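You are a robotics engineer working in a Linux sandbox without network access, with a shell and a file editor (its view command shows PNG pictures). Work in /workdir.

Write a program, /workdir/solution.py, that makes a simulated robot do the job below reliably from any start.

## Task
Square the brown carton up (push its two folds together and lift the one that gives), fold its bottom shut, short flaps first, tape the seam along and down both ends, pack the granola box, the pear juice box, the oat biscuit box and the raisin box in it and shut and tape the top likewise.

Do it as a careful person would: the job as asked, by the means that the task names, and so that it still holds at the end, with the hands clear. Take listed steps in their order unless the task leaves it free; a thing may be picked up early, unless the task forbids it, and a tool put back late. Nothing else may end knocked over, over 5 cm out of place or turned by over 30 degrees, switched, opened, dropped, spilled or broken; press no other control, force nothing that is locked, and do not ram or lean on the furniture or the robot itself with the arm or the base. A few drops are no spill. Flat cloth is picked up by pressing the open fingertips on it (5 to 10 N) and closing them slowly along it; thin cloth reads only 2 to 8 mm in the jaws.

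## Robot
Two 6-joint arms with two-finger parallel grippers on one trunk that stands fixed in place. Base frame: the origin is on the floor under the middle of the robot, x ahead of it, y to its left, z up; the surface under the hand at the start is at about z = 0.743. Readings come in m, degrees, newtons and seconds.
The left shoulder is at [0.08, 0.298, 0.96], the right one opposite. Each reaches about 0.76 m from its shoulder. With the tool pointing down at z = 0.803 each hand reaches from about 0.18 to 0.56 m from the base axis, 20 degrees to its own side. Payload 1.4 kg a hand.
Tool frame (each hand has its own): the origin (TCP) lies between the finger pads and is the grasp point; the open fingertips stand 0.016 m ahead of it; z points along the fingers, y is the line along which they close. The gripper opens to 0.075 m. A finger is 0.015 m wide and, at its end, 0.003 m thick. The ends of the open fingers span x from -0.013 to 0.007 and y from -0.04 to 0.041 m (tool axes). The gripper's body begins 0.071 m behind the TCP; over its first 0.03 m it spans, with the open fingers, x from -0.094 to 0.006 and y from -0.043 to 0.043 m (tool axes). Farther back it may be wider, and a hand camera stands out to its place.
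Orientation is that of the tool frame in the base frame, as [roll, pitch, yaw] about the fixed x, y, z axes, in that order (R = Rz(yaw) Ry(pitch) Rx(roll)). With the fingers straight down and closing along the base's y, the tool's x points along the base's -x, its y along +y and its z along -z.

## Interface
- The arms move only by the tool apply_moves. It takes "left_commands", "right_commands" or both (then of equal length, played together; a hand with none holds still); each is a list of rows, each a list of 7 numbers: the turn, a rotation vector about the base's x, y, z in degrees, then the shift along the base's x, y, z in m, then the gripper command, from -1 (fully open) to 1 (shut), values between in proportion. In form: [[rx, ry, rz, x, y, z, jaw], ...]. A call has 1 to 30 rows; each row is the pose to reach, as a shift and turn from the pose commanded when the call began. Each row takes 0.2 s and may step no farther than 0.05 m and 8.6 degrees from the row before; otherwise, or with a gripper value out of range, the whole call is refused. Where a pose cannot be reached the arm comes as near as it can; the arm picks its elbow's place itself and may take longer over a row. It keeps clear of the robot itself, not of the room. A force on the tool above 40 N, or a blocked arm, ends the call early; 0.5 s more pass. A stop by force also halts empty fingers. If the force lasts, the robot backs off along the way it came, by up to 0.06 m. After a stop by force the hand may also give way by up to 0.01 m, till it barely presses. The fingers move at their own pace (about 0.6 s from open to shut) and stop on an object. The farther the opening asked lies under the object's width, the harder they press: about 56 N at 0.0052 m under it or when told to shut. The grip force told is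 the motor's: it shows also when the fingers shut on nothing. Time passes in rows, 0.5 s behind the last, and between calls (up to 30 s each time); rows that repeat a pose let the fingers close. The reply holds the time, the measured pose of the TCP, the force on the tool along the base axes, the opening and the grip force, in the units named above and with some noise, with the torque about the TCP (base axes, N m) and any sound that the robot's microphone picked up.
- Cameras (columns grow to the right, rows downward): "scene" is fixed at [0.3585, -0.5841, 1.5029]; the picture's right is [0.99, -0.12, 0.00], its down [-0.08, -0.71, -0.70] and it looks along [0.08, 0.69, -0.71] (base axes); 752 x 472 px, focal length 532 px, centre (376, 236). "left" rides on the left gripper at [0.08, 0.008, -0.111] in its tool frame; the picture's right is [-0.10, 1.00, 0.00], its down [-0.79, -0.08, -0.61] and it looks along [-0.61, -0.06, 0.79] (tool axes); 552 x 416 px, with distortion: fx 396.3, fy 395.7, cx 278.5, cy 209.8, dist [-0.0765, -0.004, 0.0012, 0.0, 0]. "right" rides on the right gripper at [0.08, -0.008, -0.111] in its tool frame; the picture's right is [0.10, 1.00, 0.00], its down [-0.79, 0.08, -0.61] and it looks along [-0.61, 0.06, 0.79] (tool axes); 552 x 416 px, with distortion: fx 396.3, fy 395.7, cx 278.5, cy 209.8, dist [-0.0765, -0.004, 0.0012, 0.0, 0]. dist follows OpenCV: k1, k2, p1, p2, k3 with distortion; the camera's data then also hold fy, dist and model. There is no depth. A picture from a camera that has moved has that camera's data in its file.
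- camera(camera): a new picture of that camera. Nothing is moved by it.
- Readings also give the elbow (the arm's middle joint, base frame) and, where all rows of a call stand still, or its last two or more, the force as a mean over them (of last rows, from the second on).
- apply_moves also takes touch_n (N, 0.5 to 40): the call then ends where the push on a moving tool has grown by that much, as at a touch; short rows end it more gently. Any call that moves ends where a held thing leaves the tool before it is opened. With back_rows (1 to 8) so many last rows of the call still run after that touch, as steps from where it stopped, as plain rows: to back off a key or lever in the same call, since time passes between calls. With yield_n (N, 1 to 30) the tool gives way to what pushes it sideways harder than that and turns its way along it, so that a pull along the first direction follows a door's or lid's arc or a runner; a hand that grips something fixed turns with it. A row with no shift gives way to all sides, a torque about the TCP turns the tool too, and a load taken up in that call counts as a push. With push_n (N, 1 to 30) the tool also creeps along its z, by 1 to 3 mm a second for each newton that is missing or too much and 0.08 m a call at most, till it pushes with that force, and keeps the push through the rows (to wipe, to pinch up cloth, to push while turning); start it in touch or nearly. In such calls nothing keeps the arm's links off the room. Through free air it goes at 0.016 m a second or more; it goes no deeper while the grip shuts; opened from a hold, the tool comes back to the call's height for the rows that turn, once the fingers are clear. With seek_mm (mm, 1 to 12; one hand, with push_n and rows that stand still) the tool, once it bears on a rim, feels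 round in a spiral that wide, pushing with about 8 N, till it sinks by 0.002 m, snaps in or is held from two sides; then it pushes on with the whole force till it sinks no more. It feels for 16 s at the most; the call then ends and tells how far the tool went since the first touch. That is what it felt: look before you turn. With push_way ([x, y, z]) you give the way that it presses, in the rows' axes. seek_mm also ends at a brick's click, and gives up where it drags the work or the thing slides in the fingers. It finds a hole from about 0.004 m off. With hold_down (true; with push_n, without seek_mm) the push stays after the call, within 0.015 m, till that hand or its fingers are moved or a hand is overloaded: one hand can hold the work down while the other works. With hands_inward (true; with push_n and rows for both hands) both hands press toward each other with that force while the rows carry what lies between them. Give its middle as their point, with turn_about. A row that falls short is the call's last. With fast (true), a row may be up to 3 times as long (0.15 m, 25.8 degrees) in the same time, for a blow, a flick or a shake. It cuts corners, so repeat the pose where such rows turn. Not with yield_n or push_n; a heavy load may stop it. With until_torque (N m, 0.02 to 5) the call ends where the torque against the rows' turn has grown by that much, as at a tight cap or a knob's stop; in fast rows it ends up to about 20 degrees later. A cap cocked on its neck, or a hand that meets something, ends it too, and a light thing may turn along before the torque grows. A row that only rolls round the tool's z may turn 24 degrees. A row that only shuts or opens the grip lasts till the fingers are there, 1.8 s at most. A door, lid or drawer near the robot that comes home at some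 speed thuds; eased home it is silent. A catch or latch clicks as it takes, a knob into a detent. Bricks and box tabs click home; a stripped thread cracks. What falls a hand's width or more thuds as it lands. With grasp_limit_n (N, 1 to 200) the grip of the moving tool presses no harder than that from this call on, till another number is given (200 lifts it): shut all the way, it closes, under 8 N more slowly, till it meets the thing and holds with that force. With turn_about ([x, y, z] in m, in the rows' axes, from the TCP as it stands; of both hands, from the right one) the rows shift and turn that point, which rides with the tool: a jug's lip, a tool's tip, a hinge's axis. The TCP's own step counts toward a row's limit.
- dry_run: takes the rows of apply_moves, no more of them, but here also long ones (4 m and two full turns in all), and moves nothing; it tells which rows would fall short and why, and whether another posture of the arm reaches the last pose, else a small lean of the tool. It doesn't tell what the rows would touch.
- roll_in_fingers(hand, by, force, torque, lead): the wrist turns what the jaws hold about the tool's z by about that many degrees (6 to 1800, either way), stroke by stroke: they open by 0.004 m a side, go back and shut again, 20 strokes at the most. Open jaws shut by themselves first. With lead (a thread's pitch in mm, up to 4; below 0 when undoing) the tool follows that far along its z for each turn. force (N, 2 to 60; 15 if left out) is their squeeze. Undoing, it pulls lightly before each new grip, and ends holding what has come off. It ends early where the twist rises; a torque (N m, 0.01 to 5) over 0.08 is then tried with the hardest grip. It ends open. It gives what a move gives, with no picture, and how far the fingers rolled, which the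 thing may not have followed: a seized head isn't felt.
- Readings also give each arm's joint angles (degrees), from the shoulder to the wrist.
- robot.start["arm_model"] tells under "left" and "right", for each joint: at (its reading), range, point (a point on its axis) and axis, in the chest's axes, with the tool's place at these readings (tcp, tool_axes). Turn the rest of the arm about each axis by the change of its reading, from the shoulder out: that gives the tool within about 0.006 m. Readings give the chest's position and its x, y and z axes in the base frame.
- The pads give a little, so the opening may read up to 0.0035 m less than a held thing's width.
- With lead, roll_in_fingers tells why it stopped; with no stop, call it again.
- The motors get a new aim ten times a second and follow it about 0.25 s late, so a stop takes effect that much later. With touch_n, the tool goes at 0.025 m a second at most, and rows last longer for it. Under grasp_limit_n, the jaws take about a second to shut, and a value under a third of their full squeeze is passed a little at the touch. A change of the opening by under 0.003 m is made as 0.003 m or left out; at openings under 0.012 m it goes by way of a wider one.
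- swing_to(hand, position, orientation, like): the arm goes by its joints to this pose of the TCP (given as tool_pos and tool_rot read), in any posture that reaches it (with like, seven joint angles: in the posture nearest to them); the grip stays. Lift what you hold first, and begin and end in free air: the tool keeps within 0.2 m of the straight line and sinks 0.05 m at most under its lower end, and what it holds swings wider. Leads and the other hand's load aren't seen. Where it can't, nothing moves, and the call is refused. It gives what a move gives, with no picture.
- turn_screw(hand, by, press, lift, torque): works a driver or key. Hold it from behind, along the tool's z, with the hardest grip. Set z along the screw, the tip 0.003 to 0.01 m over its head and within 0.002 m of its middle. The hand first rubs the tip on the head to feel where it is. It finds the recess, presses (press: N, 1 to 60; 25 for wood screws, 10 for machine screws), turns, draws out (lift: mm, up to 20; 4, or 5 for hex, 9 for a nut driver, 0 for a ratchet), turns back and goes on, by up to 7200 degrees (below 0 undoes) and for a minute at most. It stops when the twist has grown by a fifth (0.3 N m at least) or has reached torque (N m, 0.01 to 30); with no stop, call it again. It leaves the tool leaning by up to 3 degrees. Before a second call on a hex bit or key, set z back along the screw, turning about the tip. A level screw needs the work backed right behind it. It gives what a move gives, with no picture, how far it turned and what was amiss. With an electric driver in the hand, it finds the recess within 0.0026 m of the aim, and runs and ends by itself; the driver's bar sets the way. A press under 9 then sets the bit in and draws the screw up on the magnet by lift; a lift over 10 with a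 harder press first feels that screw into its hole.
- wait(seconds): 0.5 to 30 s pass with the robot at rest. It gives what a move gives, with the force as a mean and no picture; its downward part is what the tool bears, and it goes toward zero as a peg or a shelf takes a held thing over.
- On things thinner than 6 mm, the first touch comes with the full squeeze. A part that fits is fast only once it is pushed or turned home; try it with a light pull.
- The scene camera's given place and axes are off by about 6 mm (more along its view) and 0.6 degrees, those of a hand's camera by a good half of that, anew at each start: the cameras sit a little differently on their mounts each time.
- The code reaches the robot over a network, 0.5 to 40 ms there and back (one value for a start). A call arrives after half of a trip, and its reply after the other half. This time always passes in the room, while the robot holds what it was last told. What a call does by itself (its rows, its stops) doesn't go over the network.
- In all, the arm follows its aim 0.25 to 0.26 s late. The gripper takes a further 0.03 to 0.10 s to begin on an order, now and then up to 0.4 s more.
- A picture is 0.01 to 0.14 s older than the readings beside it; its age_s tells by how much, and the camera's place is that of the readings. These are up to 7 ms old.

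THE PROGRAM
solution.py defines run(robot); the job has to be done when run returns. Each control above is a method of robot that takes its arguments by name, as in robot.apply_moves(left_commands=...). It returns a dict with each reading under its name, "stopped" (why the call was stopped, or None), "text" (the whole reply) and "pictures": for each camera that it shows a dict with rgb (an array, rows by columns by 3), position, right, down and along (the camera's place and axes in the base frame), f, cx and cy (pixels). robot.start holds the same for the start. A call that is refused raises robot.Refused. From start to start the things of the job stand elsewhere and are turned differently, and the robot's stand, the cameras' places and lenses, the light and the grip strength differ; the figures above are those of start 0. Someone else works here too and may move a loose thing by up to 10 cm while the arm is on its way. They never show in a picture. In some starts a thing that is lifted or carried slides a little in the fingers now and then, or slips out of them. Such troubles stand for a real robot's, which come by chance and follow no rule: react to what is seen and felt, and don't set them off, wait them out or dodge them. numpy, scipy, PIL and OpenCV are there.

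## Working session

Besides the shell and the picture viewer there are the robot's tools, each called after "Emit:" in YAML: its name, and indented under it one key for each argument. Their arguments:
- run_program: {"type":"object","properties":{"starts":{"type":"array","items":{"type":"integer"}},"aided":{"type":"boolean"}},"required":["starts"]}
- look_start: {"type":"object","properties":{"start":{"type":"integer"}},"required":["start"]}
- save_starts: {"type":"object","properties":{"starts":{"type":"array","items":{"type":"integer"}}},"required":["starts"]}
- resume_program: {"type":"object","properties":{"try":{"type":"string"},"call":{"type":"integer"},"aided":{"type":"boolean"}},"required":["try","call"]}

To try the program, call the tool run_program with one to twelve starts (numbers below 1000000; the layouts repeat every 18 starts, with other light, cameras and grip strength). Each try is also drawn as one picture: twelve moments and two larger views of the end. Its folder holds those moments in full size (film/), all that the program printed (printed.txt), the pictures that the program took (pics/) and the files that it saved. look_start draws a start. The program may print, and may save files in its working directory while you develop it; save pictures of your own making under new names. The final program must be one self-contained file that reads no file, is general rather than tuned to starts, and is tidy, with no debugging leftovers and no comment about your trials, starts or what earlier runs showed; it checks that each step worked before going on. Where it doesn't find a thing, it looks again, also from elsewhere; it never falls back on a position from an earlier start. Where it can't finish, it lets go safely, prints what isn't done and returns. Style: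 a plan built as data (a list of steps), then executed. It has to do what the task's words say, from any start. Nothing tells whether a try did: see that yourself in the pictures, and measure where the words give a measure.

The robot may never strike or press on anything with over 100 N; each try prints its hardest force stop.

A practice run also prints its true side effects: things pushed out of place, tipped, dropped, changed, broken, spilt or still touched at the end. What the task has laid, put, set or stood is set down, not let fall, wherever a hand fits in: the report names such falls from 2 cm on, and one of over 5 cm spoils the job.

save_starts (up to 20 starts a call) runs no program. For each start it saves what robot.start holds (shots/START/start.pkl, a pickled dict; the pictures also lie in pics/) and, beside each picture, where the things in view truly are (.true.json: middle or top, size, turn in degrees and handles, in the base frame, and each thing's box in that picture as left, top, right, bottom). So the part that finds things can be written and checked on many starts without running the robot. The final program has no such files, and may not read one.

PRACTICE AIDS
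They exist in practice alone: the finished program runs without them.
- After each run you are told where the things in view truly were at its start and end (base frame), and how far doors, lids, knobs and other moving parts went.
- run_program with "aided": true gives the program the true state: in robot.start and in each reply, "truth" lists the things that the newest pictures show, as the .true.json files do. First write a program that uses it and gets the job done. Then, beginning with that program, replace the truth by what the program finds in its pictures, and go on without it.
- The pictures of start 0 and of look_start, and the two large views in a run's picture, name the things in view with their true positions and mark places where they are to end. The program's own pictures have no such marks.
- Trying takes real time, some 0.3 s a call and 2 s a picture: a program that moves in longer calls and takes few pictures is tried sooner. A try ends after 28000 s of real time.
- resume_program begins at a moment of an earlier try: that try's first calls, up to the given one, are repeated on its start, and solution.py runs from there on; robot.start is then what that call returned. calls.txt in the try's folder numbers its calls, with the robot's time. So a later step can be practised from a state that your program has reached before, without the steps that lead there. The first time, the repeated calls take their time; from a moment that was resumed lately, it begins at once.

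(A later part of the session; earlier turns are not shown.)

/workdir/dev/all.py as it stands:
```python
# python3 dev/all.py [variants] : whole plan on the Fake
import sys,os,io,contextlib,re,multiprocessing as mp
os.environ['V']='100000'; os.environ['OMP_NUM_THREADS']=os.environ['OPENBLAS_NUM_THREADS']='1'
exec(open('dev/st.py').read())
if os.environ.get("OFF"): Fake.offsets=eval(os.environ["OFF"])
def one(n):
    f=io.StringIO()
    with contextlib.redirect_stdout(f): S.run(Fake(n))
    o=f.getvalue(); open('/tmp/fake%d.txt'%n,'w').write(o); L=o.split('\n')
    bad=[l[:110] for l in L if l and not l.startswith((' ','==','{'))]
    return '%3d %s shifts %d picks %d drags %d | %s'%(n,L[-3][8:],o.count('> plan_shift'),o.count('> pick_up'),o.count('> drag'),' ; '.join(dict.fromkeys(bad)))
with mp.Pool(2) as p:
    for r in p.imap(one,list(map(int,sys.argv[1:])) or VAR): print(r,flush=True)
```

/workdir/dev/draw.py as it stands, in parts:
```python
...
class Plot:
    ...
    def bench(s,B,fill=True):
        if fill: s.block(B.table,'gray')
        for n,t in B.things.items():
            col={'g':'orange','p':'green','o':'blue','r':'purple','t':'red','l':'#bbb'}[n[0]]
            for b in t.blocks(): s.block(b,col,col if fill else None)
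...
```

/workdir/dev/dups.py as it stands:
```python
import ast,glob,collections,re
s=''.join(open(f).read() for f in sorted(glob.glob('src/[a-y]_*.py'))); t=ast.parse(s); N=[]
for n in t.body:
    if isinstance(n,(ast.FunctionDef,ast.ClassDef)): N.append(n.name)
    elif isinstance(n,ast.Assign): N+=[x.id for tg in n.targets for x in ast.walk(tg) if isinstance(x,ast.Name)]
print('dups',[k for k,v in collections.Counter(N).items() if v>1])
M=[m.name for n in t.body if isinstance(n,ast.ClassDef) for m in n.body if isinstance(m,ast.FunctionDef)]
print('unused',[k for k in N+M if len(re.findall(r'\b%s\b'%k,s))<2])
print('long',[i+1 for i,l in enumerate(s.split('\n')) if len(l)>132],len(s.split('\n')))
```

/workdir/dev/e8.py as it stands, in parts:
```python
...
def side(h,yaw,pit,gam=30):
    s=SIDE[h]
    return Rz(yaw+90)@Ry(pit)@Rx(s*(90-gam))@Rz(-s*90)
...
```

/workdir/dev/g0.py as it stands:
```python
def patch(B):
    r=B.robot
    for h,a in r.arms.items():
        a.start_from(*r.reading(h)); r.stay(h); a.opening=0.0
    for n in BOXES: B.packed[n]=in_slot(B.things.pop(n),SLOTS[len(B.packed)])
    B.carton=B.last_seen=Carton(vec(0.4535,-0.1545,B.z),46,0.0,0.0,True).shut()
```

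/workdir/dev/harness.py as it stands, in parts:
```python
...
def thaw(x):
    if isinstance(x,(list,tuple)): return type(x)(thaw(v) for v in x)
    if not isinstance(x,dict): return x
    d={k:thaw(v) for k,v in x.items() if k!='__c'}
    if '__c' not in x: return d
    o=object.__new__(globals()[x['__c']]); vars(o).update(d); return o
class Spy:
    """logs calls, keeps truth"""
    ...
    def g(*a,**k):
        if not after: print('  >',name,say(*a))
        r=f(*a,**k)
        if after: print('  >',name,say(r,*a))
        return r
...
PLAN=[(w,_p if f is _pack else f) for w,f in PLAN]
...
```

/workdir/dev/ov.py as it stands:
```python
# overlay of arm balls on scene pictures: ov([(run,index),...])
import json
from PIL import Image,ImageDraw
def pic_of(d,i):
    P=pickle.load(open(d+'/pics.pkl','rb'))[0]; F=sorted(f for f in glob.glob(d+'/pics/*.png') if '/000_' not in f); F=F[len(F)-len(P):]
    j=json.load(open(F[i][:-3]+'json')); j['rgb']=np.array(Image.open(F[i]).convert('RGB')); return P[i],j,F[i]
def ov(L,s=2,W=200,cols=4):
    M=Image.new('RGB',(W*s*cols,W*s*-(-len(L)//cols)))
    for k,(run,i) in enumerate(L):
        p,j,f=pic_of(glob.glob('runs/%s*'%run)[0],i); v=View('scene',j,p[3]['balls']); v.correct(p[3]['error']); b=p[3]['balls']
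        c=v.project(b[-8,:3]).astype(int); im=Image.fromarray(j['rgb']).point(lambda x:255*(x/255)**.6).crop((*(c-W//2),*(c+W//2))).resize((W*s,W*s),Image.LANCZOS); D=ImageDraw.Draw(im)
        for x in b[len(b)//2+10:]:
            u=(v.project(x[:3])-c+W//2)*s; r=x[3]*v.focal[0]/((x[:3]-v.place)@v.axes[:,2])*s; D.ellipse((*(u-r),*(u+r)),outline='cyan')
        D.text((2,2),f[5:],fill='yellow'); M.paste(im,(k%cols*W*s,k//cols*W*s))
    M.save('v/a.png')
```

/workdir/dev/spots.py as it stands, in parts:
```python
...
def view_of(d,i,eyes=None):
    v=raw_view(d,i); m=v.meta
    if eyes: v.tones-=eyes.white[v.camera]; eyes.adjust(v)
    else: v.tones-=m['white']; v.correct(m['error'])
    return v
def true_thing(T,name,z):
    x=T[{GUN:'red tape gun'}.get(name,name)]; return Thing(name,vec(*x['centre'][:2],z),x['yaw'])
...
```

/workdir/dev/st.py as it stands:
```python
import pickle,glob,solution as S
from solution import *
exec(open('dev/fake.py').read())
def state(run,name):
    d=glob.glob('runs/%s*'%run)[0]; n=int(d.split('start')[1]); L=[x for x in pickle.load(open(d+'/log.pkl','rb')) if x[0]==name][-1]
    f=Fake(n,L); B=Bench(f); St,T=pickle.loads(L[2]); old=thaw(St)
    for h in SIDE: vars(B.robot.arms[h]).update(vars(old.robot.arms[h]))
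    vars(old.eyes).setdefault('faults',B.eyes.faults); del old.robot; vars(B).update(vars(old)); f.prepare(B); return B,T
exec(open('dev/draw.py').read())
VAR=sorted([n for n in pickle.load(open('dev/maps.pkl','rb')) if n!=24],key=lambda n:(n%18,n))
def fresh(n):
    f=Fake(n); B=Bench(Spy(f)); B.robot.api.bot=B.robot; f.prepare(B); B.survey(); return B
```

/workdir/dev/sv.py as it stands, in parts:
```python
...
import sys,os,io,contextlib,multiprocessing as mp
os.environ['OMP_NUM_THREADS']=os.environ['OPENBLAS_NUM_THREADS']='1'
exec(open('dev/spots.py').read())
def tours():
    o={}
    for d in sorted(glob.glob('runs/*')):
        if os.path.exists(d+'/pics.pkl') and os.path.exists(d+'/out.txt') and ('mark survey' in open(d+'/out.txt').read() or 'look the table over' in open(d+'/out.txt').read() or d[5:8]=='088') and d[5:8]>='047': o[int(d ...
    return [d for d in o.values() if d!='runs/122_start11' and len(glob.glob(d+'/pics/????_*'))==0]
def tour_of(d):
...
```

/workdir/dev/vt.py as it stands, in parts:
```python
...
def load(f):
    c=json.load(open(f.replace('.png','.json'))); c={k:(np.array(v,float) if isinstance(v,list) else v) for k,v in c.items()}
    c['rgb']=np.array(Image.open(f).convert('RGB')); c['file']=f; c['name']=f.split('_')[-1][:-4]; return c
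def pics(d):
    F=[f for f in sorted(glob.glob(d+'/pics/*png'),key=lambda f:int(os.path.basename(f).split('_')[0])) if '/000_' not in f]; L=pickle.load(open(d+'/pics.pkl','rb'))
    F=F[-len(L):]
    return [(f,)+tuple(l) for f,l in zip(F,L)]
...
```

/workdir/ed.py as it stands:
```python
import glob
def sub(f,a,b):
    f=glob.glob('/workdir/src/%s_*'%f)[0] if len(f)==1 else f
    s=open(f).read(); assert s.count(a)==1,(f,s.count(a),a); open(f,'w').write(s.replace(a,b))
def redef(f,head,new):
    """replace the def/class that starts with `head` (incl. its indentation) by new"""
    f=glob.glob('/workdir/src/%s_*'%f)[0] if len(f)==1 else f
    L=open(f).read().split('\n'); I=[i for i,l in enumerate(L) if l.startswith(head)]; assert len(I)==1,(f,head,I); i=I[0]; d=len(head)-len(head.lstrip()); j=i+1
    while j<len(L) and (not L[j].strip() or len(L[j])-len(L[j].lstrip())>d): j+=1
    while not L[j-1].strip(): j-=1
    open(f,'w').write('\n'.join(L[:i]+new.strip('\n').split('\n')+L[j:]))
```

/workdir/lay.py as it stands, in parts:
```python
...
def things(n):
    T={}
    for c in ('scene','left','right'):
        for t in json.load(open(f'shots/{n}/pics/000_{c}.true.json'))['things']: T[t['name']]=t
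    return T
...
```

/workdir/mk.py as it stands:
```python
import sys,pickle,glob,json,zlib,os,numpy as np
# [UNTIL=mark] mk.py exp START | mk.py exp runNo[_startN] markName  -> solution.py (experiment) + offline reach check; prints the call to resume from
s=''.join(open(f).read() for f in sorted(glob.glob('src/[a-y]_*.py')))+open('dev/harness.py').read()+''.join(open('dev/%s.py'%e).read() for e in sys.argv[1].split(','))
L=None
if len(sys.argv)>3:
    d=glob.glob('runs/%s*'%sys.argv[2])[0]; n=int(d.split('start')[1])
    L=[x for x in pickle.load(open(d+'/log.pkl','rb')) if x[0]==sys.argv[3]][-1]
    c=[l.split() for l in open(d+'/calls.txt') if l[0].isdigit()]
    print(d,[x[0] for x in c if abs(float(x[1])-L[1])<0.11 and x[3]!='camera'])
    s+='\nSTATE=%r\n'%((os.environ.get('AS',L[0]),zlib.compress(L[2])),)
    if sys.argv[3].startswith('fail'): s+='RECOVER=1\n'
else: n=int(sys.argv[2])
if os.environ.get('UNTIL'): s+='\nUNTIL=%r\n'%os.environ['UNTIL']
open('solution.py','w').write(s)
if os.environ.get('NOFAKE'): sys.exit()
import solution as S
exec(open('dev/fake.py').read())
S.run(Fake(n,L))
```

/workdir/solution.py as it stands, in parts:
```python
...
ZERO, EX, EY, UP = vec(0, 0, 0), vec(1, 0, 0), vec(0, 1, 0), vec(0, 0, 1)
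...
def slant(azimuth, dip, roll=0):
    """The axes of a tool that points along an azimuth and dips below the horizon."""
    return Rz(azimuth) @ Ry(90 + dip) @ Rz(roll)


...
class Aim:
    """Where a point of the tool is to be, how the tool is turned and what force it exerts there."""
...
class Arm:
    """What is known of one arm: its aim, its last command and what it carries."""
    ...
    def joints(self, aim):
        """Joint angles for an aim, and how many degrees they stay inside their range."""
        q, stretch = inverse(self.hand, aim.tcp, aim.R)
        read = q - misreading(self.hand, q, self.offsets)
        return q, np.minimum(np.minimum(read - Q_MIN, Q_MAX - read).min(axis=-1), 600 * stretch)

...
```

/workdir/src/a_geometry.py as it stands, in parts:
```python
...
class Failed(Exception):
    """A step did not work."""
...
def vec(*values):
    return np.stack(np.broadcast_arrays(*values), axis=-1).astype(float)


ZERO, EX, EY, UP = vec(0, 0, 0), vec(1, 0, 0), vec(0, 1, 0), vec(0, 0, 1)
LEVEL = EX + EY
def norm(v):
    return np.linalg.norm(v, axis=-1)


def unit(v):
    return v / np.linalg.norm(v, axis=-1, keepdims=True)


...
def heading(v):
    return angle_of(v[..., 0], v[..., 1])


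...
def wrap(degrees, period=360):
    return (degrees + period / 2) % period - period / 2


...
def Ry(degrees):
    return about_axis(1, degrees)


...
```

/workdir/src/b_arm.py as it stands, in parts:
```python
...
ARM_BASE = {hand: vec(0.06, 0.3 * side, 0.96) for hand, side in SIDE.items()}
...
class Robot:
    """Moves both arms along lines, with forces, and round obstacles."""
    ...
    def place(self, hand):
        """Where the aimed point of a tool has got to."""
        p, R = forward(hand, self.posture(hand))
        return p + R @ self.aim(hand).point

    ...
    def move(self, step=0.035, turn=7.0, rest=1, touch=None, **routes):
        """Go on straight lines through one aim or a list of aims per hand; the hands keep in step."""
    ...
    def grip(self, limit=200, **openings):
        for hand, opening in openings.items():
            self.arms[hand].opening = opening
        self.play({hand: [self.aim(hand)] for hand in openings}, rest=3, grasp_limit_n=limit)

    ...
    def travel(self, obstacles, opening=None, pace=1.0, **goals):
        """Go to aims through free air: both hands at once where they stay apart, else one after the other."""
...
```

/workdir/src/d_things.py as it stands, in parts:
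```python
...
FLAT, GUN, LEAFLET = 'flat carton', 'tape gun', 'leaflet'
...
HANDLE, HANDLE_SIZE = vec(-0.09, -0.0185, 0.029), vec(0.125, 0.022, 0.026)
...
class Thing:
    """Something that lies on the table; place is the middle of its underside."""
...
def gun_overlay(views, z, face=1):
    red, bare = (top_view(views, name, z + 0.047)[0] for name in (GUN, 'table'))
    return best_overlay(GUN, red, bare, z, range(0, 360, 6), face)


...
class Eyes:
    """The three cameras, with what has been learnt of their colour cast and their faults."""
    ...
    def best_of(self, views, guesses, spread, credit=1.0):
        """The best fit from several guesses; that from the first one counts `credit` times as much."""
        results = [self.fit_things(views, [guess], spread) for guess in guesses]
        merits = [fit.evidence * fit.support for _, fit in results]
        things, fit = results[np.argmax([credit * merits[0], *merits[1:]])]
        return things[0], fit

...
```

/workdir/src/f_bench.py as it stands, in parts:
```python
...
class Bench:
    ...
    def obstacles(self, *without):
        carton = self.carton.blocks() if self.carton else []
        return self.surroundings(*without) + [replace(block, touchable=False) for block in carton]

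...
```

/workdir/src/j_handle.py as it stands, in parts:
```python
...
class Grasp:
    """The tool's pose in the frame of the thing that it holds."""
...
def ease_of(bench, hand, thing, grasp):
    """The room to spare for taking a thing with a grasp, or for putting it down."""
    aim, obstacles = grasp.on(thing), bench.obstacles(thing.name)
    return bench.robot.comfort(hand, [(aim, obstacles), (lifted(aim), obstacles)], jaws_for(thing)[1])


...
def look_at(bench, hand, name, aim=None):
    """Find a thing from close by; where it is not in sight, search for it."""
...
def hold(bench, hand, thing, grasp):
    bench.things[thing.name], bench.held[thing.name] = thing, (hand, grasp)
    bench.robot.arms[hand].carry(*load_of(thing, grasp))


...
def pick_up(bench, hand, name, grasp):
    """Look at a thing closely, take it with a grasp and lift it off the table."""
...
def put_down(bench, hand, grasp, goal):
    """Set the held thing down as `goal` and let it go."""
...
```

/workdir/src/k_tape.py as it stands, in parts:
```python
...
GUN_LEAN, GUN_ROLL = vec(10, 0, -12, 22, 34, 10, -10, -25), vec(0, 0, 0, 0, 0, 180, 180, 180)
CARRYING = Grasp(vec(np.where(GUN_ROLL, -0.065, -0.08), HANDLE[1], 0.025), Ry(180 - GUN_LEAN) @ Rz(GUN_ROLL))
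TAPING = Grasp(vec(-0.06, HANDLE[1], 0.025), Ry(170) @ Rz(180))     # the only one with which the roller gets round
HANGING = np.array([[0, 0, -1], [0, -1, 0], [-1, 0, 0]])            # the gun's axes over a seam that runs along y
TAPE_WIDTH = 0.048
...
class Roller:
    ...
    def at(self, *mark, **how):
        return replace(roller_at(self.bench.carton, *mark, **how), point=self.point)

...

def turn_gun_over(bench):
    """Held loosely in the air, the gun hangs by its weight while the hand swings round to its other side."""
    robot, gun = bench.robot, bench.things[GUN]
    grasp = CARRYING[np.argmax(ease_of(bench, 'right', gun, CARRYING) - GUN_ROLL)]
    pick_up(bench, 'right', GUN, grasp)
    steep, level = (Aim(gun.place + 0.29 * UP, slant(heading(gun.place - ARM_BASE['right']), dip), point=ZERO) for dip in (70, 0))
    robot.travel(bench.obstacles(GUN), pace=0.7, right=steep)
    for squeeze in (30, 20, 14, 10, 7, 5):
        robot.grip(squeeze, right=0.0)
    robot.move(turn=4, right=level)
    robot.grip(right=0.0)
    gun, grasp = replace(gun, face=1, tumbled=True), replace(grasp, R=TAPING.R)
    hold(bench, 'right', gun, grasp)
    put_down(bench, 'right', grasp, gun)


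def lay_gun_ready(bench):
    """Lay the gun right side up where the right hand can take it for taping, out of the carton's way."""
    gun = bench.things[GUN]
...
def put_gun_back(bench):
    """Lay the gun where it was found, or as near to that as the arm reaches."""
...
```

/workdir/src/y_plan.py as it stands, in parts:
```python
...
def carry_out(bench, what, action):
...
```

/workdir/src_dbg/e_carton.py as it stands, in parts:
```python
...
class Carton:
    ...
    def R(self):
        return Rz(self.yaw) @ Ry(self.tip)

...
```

```bash
cd /workdir && cat > dev/t.py <<'EOF'
exec(open('ed.py').read())
sub('k','''    grasp = CARRYING[np.argmax(ease_of(bench, 'right', gun, CARRYING) - GUN_ROLL)]
''','''    grasp = SWINGING[np.argmax(ease_of(bench, 'right', gun, SWINGING))]
''')
sub('k','''HANGING = ''','''SWINGING = Grasp(vec(np.full(4, -0.115), HANDLE[1], 0.025), Ry(180 - vec(0, 10, 22, 34)))   # the handle's end clears the palm
HANGING = ''')
sub('k','(30, 20, 14, 10, 7, 5)','(40, 30, 22, 15, 10)')
sub('k','0.29 * UP','0.3 * UP')
EOF
python3 -c "exec(open('dev/t.py').read())"; NOFAKE=1 python3 mk.py p,g0,g1 152_start251 survey
cat > dev/t2.py <<'EOF'
exec(open('dev/st.py').read())
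B,T=state('152','survey'); f=B.robot.api; B.robot.api=Spy(f); B.robot.api.bot=B.robot; S._B=B; Robot.grip=S._grip; patch(B)
B.things[GUN]=Thing(GUN,vec(.474,-.689,B.z),20.0,face=-1)
lay_gun_ready(B); print(B.things[GUN]); put_gun_back(B)
EOF
python3 -c "exec(open('dev/t2.py').read())" 2>&1 | tail -8
```

```text
runs/152_start251 ['27']
  > pick_up tape gun (0.47 -0.69 20) off -0.065 dip 80
  > put_down (0.40 -0.52 20)
  > pick_up tape gun (0.40 -0.52 20) off -0.115 dip 56
  > put_down (0.40 -0.52 20)
Thing(name='tape gun', place=array([ 0.4  , -0.525,  0.731]), yaw=np.float64(20.0), stance=(0, 1, 2), tumbled=True, face=1)
  > pick_up tape gun (0.40 -0.52 20) off -0.080 dip 80
  > put_down (0.52 -0.53 -10)
```

Emit:
resume_program:
  try: "151_start251"
  call: 636
  aided: true

```text
start 251: the program ran to its end; ended at 1326 s after 86 calls; force stops 0; side effects: none; picture: runs/156_start251/film.png
truly, at the start (base frame, m): brown carton middle [0.449, -0.088, 0.733], turned -69.0 degrees; granola box middle [0.242, 0.072, 0.749], turned -106.0 degrees; brown carton inside top [0.408, -0.104, 0.82], turned -69.0 degrees; pear juice box middle [0.348, 0.309, 0.749], turned -173.0 degrees; oat biscuit box middle [0.485, 0.124, 0.746], turned 19.0 degrees; raisin box middle [0.484, 0.245, 0.743], turned -112.0 degrees; brown carton left bottom flap middle [0.353, -0.087, 0.74], turned to 0.0 degrees (shut 90.0, open 0.0); brown carton front bottom flap middle [0.362, -0.121, 0.733], turned to 0.0 degrees (shut 90.0, open 0.0); brown carton left wall middle [0.437, -0.055, 0.74], turned to 2.0 degrees (shut 90.0, open 0.0); brown carton back bottom flap middle [0.423, -0.28, 0.743], turned to 0.0 degrees (shut 90.0, open 0.0); brown carton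 back wall middle [0.511, -0.246, 0.743], turned to 178.0 degrees (shut 90.0, open 0.0); brown carton left top flap middle [0.521, -0.022, 0.74], turned to 0.0 degrees (shut 90.0, open 0.0); brown carton front top flap middle [0.537, -0.054, 0.733], turned to 0.0 degrees (shut 90.0, open 0.0); brown carton back top flap middle [0.598, -0.212, 0.743], turned to 0.0 degrees (shut 90.0, open 0.0)
truly, at the end (base frame, m): red tape gun middle [0.415, -0.525, 0.76], turned 19.0 degrees; brown carton back wall middle [0.393, -0.217, 0.784], turned to 90.2 degrees (shut 90.0, open 0.0); brown carton right wall middle [0.541, -0.24, 0.784], turned to 89.8 degrees (shut 90.0, open 0.0); brown carton back top flap middle [0.423, -0.186, 0.834], turned to 90.2 degrees (shut 90.0, open 0.0); brown carton right top flap middle [0.51, -0.21, 0.831], turned to 90.0 degrees (shut 90.0, open 0.0); brown carton front top flap middle [0.484, -0.123, 0.834], turned to 90.3 degrees (shut 90.0, open 0.0); brown carton left top flap middle [0.398, -0.1, 0.831], turned to 90.0 degrees (shut 90.0, open 0.0); brown carton left wall middle [0.367, -0.07, 0.784], turned to 89.8 degrees (shut 90.0, open 0.0)
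truly, parts that move: brown carton left bottom flap turns from 90 (shut) to 0 (open) degrees: 0 at the start, 0 to 0 on the way, 0 at the end; brown carton front bottom flap turns from 90 (shut) to 0 (open) degrees: 0 at the start, 0 to 0 on the way, 0 at the end; brown carton left wall turns from 90 (shut) to 0 (open) degrees: 2 at the start, 2 to 89.8 on the way, 89.8 at the end; brown carton back bottom flap turns from 90 (shut) to 0 (open) degrees: 0 at the start, 0 to 0 on the way, 0 at the end; brown carton back wall turns from 90 (shut) to 0 (open) degrees: 178 at the start, 90.2 to 178 on the way, 90.2 at the end; brown carton left top flap turns from 90 (shut) to 0 (open) degrees: 0 at the start, 0 to 90 on the way, 90 at the end; brown carton front top flap turns from 90 (shut) to 0 (open) degrees: 0 at the start, 0 to 90.3 on the way, 90.3 at the end; brown carton back top flap turns from 90 (shut) to 0 (open) degrees: 0 at the start, 0 to 90.2 on the way, 90.2 at the end
```

```bash
cd /workdir && cut -c1-330 runs/156_start251/out.txt
```

```text
   spot True tape -2,1,0 | z -0
True Thing(name='tape gun', place=array([ 0.469, -0.684,  0.731]), yaw=np.float64(20.106979042276407), stance=(0, 1, 2), tumbled=True, face=-1)
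== mark found 1240.5 cpu 5
  > pick_up tape gun (0.47 -0.68 20) off -0.080 dip 80
   spot True tape 3,-6,1 | z -0
   spot True tape 7,-6,1 | z -0
  > put_down (0.40 -0.52 20)
  > pick_up tape gun (0.40 -0.52 20) off -0.115 dip 56
   spot True tape -2,-2,1 | z -0
   spot True tape -3,-4,2 | z -0
   gap 1292.7 right [-17.  11. -18.] 6.0 deg load 3.5
      squeeze 40 #31 op 0.0219 grip 50.3 tilt 166 in tool [-94. -21.  67.] foot 0.927
      squeeze 30 #33 op 0.0219 grip 30.7 tilt 140 in tool [-57. -21. 101.] foot 0.829
      squeeze 22 #35 op 0.0219 grip 20.1 tilt 114 in tool [ -6. -21. 117.] foot 0.767
      squeeze 15 #37 op 0.0219 grip 15.7 tilt 112 in tool [ -3. -20. 117.] foot 0.764
      squeeze 10 #39 op 0.0219 grip 10.6 tilt 104 in tool [ 13. -20. 117.] foot 0.757
      squeeze 200 #41 op 0.0219 grip 49.3 tilt 104 in tool [116. -21.  31.] foot 0.75
  > put_down (0.40 -0.52 20)
== mark ready 1320.3 cpu 11
   spot True tape 1,2,1 | z -0
Thing(name='tape gun', place=array([ 0.416, -0.523,  0.731]), yaw=np.float64(19.946844956174715), stance=(0, 1, 2), tumbled=True, face=1) {'name': 'red tape gun', 'centre': [0.415, -0.525, 0.76], 'size': [0.307, 0.125, 0.058], 'yaw': 19.0, 'tilt': 0, 'foot_top_z': [0.731, 0.789], 'handles': [[0.332, -0.572, 0.76]]}
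== mark end 1326.0 cpu 13
```

```bash
cd /workdir && cat > dev/t.py <<'EOF'
from solution import *
a=Arm('right'); r=np.arange(.28,.6,.03)
print(r)
for dip in (70,60,30,0):
    print(dip,a.joints(Aim(vec(.06+r,-.3,.75+.31),slant(0,dip),point=ZERO))[1].round())
EOF
python3 -c "exec(open('dev/t.py').read())"
```

```text
[0.28 0.31 0.34 0.37 0.4  0.43 0.46 0.49 0.52 0.55 0.58]
70 [ 14.  14.  13.  12.   8.   3.  -9. -19. -33. -48. -63.]
60 [ 25.  26.  27.  26.  25.  23.  18.   4. -10. -24. -39.]
30 [44. 46. 50. 54. 59. 64. 70. 73. 66. 52. 37.]
0 [14. 15. 18. 22. 27. 32. 38. 44. 46. 48. 50.]
```

```bash
cd /workdir && cat > dev/t.py <<'EOF'
exec(open('ed.py').read())
redef('k','def turn_gun_over(','''def turn_gun_over(bench):
    """Held loosely in the air, the gun hangs by its weight while the hand swings round to its other side."""
    robot, gun = bench.robot, bench.things[GUN]
    grasp, outward = SWINGING[np.argmax(ease_of(bench, 'right', gun, SWINGING))], (gun.place - ARM_BASE['right']) * LEVEL
    aloft = gun.place + 0.31 * UP - max(0.0, norm(outward) - 0.46) * unit(outward)
    pick_up(bench, 'right', GUN, grasp)
    robot.travel(bench.obstacles(GUN), pace=0.7, right=Aim(aloft, slant(heading(outward), 60), point=ZERO))
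    for squeeze in (36, 30, 22, 15, 10):
        robot.grip(squeeze, right=0.0)
    robot.move(turn=4, right=Aim(aloft, slant(heading(outward), 0), point=ZERO))
    robot.grip(right=0.0)
    gun, grasp = replace(gun, face=1, tumbled=True), replace(grasp, R=TAPING.R)
    hold(bench, 'right', gun, grasp)
    put_down(bench, 'right', grasp, gun)
    look_at(bench, 'right', GUN)
    if bench.things[GUN].face < 0:
        raise Failed('the tape gun still lies upside down')
''')
EOF
python3 -c "exec(open('dev/t.py').read())"; grep -n "\bhold\b" src/*.py | grep -v '"""\|#' | cut -c1-140
cat > dev/g1.py <<'EOF'

def main(B,done):
    patch(B); B.things[GUN]=Thing(GUN,vec(.4,-.52,B.z),30.0)
    for step in PLAN[-2:]: print(carry_out(B,*step))
    look_at(B,'right',GUN); print(B.gun_home,B.robot.api.T['red tape gun'])
EOF
python3 mk.py p 14; python3 dev/all.py 0 5; python3 dev/dups.py; NOFAKE=1 python3 mk.py p,g0,g1 152_start251 survey
```

```text
src/j_handle.py:88:def hold(bench, hand, thing, grasp):
src/j_handle.py:115:    hold(bench, hand, thing, grasp)
src/k_tape.py:170:    hold(bench, 'right', gun, grasp)
src/k_tape.py:214:def comes_free(robot, hold, steeper=0):
src/k_tape.py:217:        hold = Aim(hold.p, from_rotvec(steeper * unit(np.cross(UP, hold.R[:, 2]))) @ hold.R, 2 * UP)
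src/k_tape.py:218:        robot.move(turn=4, left=hold)
src/k_tape.py:219:    robot.move(left=hold.shifted(0.04 * UP))
src/k_tape.py:222:        robot.move(step=0.01, left=hold)
src/n_pack.py:8:    It hangs between two shut fingertips, off its middle so that its weight helps. Only nearly level fingers hold it.
kinematics ok, cpu 23
  0 end 985.8 cpu 21 shifts 6 picks 9 drags 0 | 
  5 end 1026.2 cpu 26 shifts 6 picks 9 drags 1 | 
dups []
unused []
long [] 2675
runs/152_start251 ['27']
```

Emit:
resume_program:
  try: "151_start251"
  call: 636
  aided: true

```text
start 251: the program ran to its end; ended at 1434 s after 127 calls; force stops 0; side effects: none; picture: runs/157_start251/film.png
truly, at the start (base frame, m): brown carton middle [0.449, -0.088, 0.733], turned -69.0 degrees; granola box middle [0.242, 0.072, 0.749], turned -106.0 degrees; brown carton inside top [0.408, -0.104, 0.82], turned -69.0 degrees; pear juice box middle [0.348, 0.309, 0.749], turned -173.0 degrees; oat biscuit box middle [0.485, 0.124, 0.746], turned 19.0 degrees; raisin box middle [0.484, 0.245, 0.743], turned -112.0 degrees; brown carton left bottom flap middle [0.353, -0.087, 0.74], turned to 0.0 degrees (shut 90.0, open 0.0); brown carton front bottom flap middle [0.362, -0.121, 0.733], turned to 0.0 degrees (shut 90.0, open 0.0); brown carton left wall middle [0.437, -0.055, 0.74], turned to 2.0 degrees (shut 90.0, open 0.0); brown carton back bottom flap middle [0.423, -0.28, 0.743], turned to 0.0 degrees (shut 90.0, open 0.0); brown carton back wall middle [0.511, -0.246, 0.743], turned to 178.0 degrees (shut 90.0, open 0.0); brown carton left top flap middle [0.521, -0.022, 0.74], turned to 0.0 degrees (shut 90.0, open 0.0); brown carton front top flap middle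 [0.537, -0.054, 0.733], turned to 0.0 degrees (shut 90.0, open 0.0); brown carton back top flap middle [0.598, -0.212, 0.743], turned to 0.0 degrees (shut 90.0, open 0.0)
truly, at the end (base frame, m): brown carton middle [0.514, -0.092, 0.784], turned -44.0 degrees; red tape gun middle [0.512, -0.54, 0.76], turned -11.0 degrees; brown carton right wall middle [0.541, -0.24, 0.784], turned to 89.8 degrees (shut 90.0, open 0.0); brown carton right top flap middle [0.51, -0.21, 0.831], turned to 90.0 degrees (shut 90.0, open 0.0); brown carton back wall middle [0.393, -0.217, 0.784], turned to 90.2 degrees (shut 90.0, open 0.0); brown carton back top flap middle [0.423, -0.186, 0.834], turned to 90.2 degrees (shut 90.0, open 0.0); brown carton front top flap middle [0.484, -0.123, 0.834], turned to 90.3 degrees (shut 90.0, open 0.0); brown carton left top flap middle [0.398, -0.1, 0.831], turned to 90.0 degrees (shut 90.0, open 0.0); brown carton left wall middle [0.367, -0.07, 0.784], turned to 89.8 degrees (shut 90.0, open 0.0)
truly, parts that move: brown carton left bottom flap turns from 90 (shut) to 0 (open) degrees: 0 at the start, 0 to 0 on the way, 0 at the end; brown carton front bottom flap turns from 90 (shut) to 0 (open) degrees: 0 at the start, 0 to 0 on the way, 0 at the end; brown carton left wall turns from 90 (shut) to 0 (open) degrees: 2 at the start, 2 to 89.8 on the way, 89.8 at the end; brown carton back bottom flap turns from 90 (shut) to 0 (open) degrees: 0 at the start, 0 to 0 on the way, 0 at the end; brown carton back wall turns from 90 (shut) to 0 (open) degrees: 178 at the start, 90.2 to 178 on the way, 90.2 at the end; brown carton left top flap turns from 90 (shut) to 0 (open) degrees: 0 at the start, 0 to 90 on the way, 90 at the end;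 brown carton front top flap turns from 90 (shut) to 0 (open) degrees: 0 at the start, 0 to 90.3 on the way, 90.3 at the end; brown carton back top flap turns from 90 (shut) to 0 (open) degrees: 0 at the start, 0 to 90.2 on the way, 90.2 at the end
```

```bash
cd /workdir && cut -c1-330 runs/157_start251/out.txt
```

```text
  > pick_up tape gun (0.40 -0.52 30) off -0.080 dip 80
   spot False tape -75,171,10 | z -0
   spot True tape -1,0,-1 | z -0
put the tape gun back: the tape gun has been moved
== mark fail1 1255.0 cpu 6
   see#26 t=1269 [ 0.456 -0.155] yaw 45 skew 0 n103 f75 l90 r92 sup 0.61/101 | err [ 2. -0. -1.] -0 wall 89.8 bt=90 ft=90 lt=90 rt=90
== mark rec1 1269.4 cpu 6
  > pick_up tape gun (0.47 -0.68 19) off -0.080 dip 80
   spot True tape 0,-3,2 | z -0
   spot True tape -185,-28,180 | z -0
put the tape gun back: the tape gun has been moved
== mark fail2 1280.0 cpu 10
   see#33 t=1292 [ 0.456 -0.156] yaw 46 skew 0 n104 f75 l91 r91 sup 0.62/101 | err [ 2. -1. -1.] -0 wall 89.8 bt=90 ft=90 lt=90 rt=90
== mark rec2 1292.5 cpu 11
  > pick_up tape gun (0.28 -0.70 198) off -0.080 dip 80
   spot True tape 4,1,-1 | z -0
put the tape gun back: the tape gun has been moved
== mark fail3 1303.3 cpu 14
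   see#38 t=1323 [ 0.456 -0.156] yaw 46 skew 1 n104 f75 l91 r92 sup 0.60/102 | err [ 2. -1. -1.] -0 wall 89.8 bt=90 ft=90 lt=90 rt=90
== mark rec3 1323.2 cpu 14
  > pick_up tape gun (0.46 -0.67 376) off -0.080 dip 80
   spot True tape 4,-4,2 | z -0
   spot True tape 1,-7,1 | z -0
  > put_down (0.40 -0.52 20)
  > pick_up tape gun (0.40 -0.52 20) off -0.115 dip 56
   spot True tape -1,-2,0 | z -0
   spot True tape -2,-5,1 | z -0
   gap 1369.8 right [-14.  11. -44.] 9.3 deg load 3.5
  > put_down (0.40 -0.52 20)
   spot True tape 2,3,1 | z -0
  > pick_up tape gun (0.41 -0.52 20) off -0.080 dip 80
   spot True tape 6,2,1 | z -0
   spot True tape 9,-1,0 | z -0
  > put_down (0.52 -0.53 -10)
True
True
   spot True tape 9,0,1 | z -0
Thing(name='tape gun', place=array([ 0.518, -0.535,  0.73 ]), yaw=np.float64(350.44855217454386), stance=(0, 1, 2), tumbled=False, face=1) {'name': 'red tape gun', 'centre': [0.512, -0.54, 0.76], 'size': [0.307, 0.125, 0.058], 'yaw': -11.0, 'tilt': 0, 'foot_top_z': [0.731, 0.789], 'handles': [[0.417, -0.539, 0.76]]}
== mark end 1434.3 cpu 27
```

```bash
cd /workdir && sed -i 's/^def hold(bench/def note_held(bench/; s/^    hold(bench, /    note_held(bench, /' src/j_handle.py src/k_tape.py && cat > dev/t.py <<'EOF'
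exec(open('dev/spots.py').read())
B,T=state('152','survey')
for d in ('runs/157_start251','runs/156_start251'):
  P=pickle.load(open(d+'/pics.pkl','rb'))[0]
  for i in range(21,len(P)-1):
    k=thaw(P[i][3]['things'])[GUN]
    if P[i][0]=='right' and P[i+1][0]=='scene' and P[i-1][0]!='left' and k.face<0 and P[i][3]['op']>.05:
        V=[view_of(d,i),view_of(d,i+1)]; g=gun_overlay(V,.73,-1)[1]; o=[]
        for x in (k,gun_overlay(V,.73,1)[1],g,replace(g,place=g.at(2*HANDLE*LEVEL),yaw=g.yaw+180)):
            t,f=B.eyes.best_of(V,[x],(.008,8)); o.append('%d %.0f %.2f/%d'%(t.face,wrap(t.yaw),f.support,f.evidence))
        print(d[5:8],i+1,' | '.join(o))
EOF
python3 -c "exec(open('dev/t.py').read())"
```

```text
157 27 -1 20 0.55/28 | 1 -161 0.55/27 | -1 20 0.56/29 | -1 -162 0.57/27
157 29 -1 21 0.58/16 | 1 -110 0.07/4 | -1 21 0.59/16 | -1 -162 0.74/18
157 34 -1 -163 0.56/14 | 1 -163 0.48/16 | -1 16 0.83/19 | -1 -164 0.58/14
157 39 -1 17 0.53/27 | 1 -165 0.44/22 | -1 17 0.52/27 | -1 -165 0.55/25
157 41 -1 16 0.69/20 | 1 14 0.30/18 | -1 -165 0.39/16 | -1 16 0.69/20
157 43 -1 24 0.70/27 | 1 -157 0.49/23 | -1 24 0.70/27 | -1 -157 0.53/19
157 45 -1 27 0.49/19 | 1 -156 0.54/14 | -1 -157 0.52/22 | -1 26 0.52/20
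156 22 -1 20 0.64/24 | 1 -161 0.47/19 | -1 20 0.62/23 | -1 -161 0.52/19
156 24 -1 21 0.60/19 | 1 -161 0.50/17 | -1 21 0.44/14 | -1 -161 0.39/16
156 26 -1 21 0.67/25 | 1 -160 0.50/25 | -1 21 0.68/25 | -1 -160 0.53/20
156 28 -1 22 0.56/22 | 1 -160 0.34/14 | -1 22 0.54/21 | -1 -160 0.48/16
```

```bash
cd /workdir && cat > dev/t.py <<'EOF'
import os,multiprocessing as mp
os.environ['OMP_NUM_THREADS']=os.environ['OPENBLAS_NUM_THREADS']='1'
exec(open('dev/spots.py').read())
E=Eyes(); J=[]
for d in sorted(glob.glob('runs/118*')+glob.glob('runs/122*')+glob.glob('runs/135*')):
    if not os.path.exists(d+'/pics.pkl') or glob.glob(d+'/pics/????_*'): continue
    P=pickle.load(open(d+'/pics.pkl','rb'))[0]
    J+=[(d,i) for i in range(21,len(P)-1) if P[i][0]=='right' and P[i+1][0]=='scene' and P[i-1][0]!='left' and abs(P[i][3]['op']-.06)<.004 and 'red tape gun' in P[i][2]]
def one(j):
    d,i=j; V=[view_of(d,i),view_of(d,i+1)]; k=thaw(V[0].meta['things'])[GUN]; z=k.place[2]; true=true_thing(V[0].truth,GUN,z); g=gun_overlay(V,z,-1)[1]; o=[]
    for x in (k,gun_overlay(V,z,1)[1],g,replace(g,place=g.at(2*HANDLE*LEVEL),yaw=g.yaw+180)):
        t,f=E.best_of(V,[x],(.008,8)); o.append((f.support,f.evidence,norm(t.place-true.place)<.018 and t.face>0))
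    return o
print(len(J)); J=J[::2]+J[1::6]
with mp.Pool(2) as p: R=np.array(p.map(one,J))
m=R[...,0]*R[...,1]
for c in (1.2,1.5,1.8):
    for n in (2,4):
        b=np.argmax((m*(c,1,1,1))[:,:n],axis=1); print(c,n,'wrong',int((R[np.arange(len(R)),b,2]==0).sum()),'of',len(R))
print('known ok: rival/known',np.sort((m[:,2:].max(1)/m[:,0])[R[:,0,2]>0])[-6:]); print('known off: overlay/known, rival/overlay',[(round(a[1]/max(a[0],.1),2),round(a[2:].max()/a[1],2),r[1,2]) for a,r in zip(m,R) if not r[0,2]])
EOF
python3 -c "exec(open('dev/t.py').read())" 2>&1 | cut -c1-700
```

```text
96
1.2 2 wrong 0 of 64
1.2 4 wrong 0 of 64
1.5 2 wrong 1 of 64
1.5 4 wrong 1 of 64
1.8 2 wrong 1 of 64
1.8 4 wrong 1 of 64
known ok: rival/known [0.68  0.696 0.701 0.743 0.765 0.777]
known off: overlay/known, rival/overlay [(np.float64(1.47), np.float64(0.07), np.float64(1.0))]
```

```bash
cd /workdir && grep -n "1.2 if" -B30 -A40 src/d_things.py
```

```text
240-
241-    def fit_things(self, views, things, spread=(0.01, 4.0), rise=0.001, shared=0.0):
242-        """Things moved to where their edges are seen; they rise or sink together. Only the leaflet may have the table's tone."""
243-        def moved(x):
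244-            return [replace(t, place=t.place + vec(dx, dy, x[0]), yaw=t.yaw + turn)
245-                    for t, (dx, dy, turn) in zip(things, x[1:].reshape(-1, 3))]
246-
247-        fit = fit_model(views, lambda x: np.concatenate([t.panels() for t in moved(x)]), np.zeros(1 + 3 * len(things)),
248-                        [rise] + [spread[0], spread[0], spread[1]] * len(things), self.doubt(views, shared),
249-                        lambda tones: ~looks_like('table', np.maximum(tones, (-0.4, -9, -9))) | (things[0].name == LEAFLET))
250-        return moved(fit.values), fit
251-
252-    def best_of(self, views, guesses, spread, credit=1.0):
253-        """The best fit from several guesses; that from the first one counts `credit` times as much."""
254-        results = [self.fit_things(views, [guess], spread) for guess in guesses]
255-        merits = [fit.evidence * fit.support for _, fit in results]
256-        things, fit = results[np.argmax([credit * merits[0], *merits[1:]])]
257-        return things[0], fit
258-
259-    def locate(self, views, known, z):
260-        """A box or the gun, found by its colour and fitted by its edges; None where it is not seen."""
261-        if known.name == GUN:
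262-            guesses = [replace(gun_overlay(views, z, face)[1], tumbled=known.tumbled)
263-                       for face in ((1, -1) if known.tumbled else (known.face,))]
264-            guesses += [replace(gun, place=gun.at(2 * HANDLE * LEVEL), yaw=gun.yaw + 180) for gun in guesses if gun.face < 0]
265-        else:
266-            seen = [view.at_height(pixel, z + 0.02) for view in views for _, pixel, _ in patches(view, known.name, z + 0.02)[:2]]
267-            places = [p for i, p in enumerate(seen) if all(norm(p - earlier) > 0.012 for earlier in seen[:i])]
268-            guesses = [replace(known, place=p - 0.02 * UP, yaw=yaw, stance=stance)
269-                       for p in places for yaw in range(0, 180, 30) for stance in STANCES[:None if known.tumbled else 1]]
270:        thing, fit = self.best_of(views, [known, *guesses], (0.008, 8), 1.2 if known.name == GUN else 1.0)
271-        least = 0.57 if thing.face > 0 else 0.47           # the gun's shiny plate may mirror the table's tone
272-        return thing if fit.support > least and fit.evidence > 5 else None
273-
274-    def survey(self, views, z):
275-        """Everything on the table, and the table's outline; learns the cameras' errors on the way."""
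276-        self.learn_white(views, z)
277-        places, rough = self.align_on_boxes(views, z)
278-        self.learn_faults(views, rough, 1.0)
279-        for shared in (0.6, 0.4, 0.5, 0.4):
280-            things = []
281-            for name, place in places.items():
282-                if near := sorted((v for v in views if v.shows(place)), key=lambda v: norm(v.place - place))[:4]:
283-                    guesses = [Thing(name, place * LEVEL + z * UP, yaw) for yaw in range(0, 180, 30)]
284-                    things.append(self.best_of(near, guesses, (0.008, 10))[0])
285-            if guesses := flat_overlays(views, z):
286-                things.append(self.best_of(views, guesses, (0.015, 4))[0])
287-            if not things:
288-                return {}, None
289-            things, fit = self.fit_things(views, things, (0.008, 3), 0.008, shared)
290-            self.learn_faults(views, fit.errors, shared)
291-            places, z = {thing.name: thing.place for thing in things if thing.name in BOXES}, things[0].place[2]
292-        bare, seen = top_view(views, 'table', z)
293-        score, gun = gun_overlay(views, z)
294-        if score > 0.58:
295-            things.append(self.best_of(views, [gun], (0.008, 5))[0])
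296-        known = np.any([thing.covers(GRID, 0.0 if thing.name == FLAT else 0.03) for thing in things], axis=0)
297-        table = table_top(np.where(known, 0.3, (2 * bare - 1) * np.minimum(seen, 2) / 2), z)
298-        strange = np.float32((1 - bare) * (seen > 0) * ~known * (table.distance(GRID + table.centre * UP) < -0.015))
299-        score, leaflet = best_overlay(LEAFLET, strange, bare, z, heading(table.R[:, 0]) - vec(82, 90, 98))
300-        if score > 0.2:
301-            guesses = [replace(leaflet, place=leaflet.at(vec(x, y, 0))) for x in np.arange(-2, 3) * 0.07 for y in (-0.08, -0.04, 0)]
302-            things.append(self.best_of(views, guesses, (0.02, 5))[0])
303-        return {thing.name: thing for thing in things}, table
```

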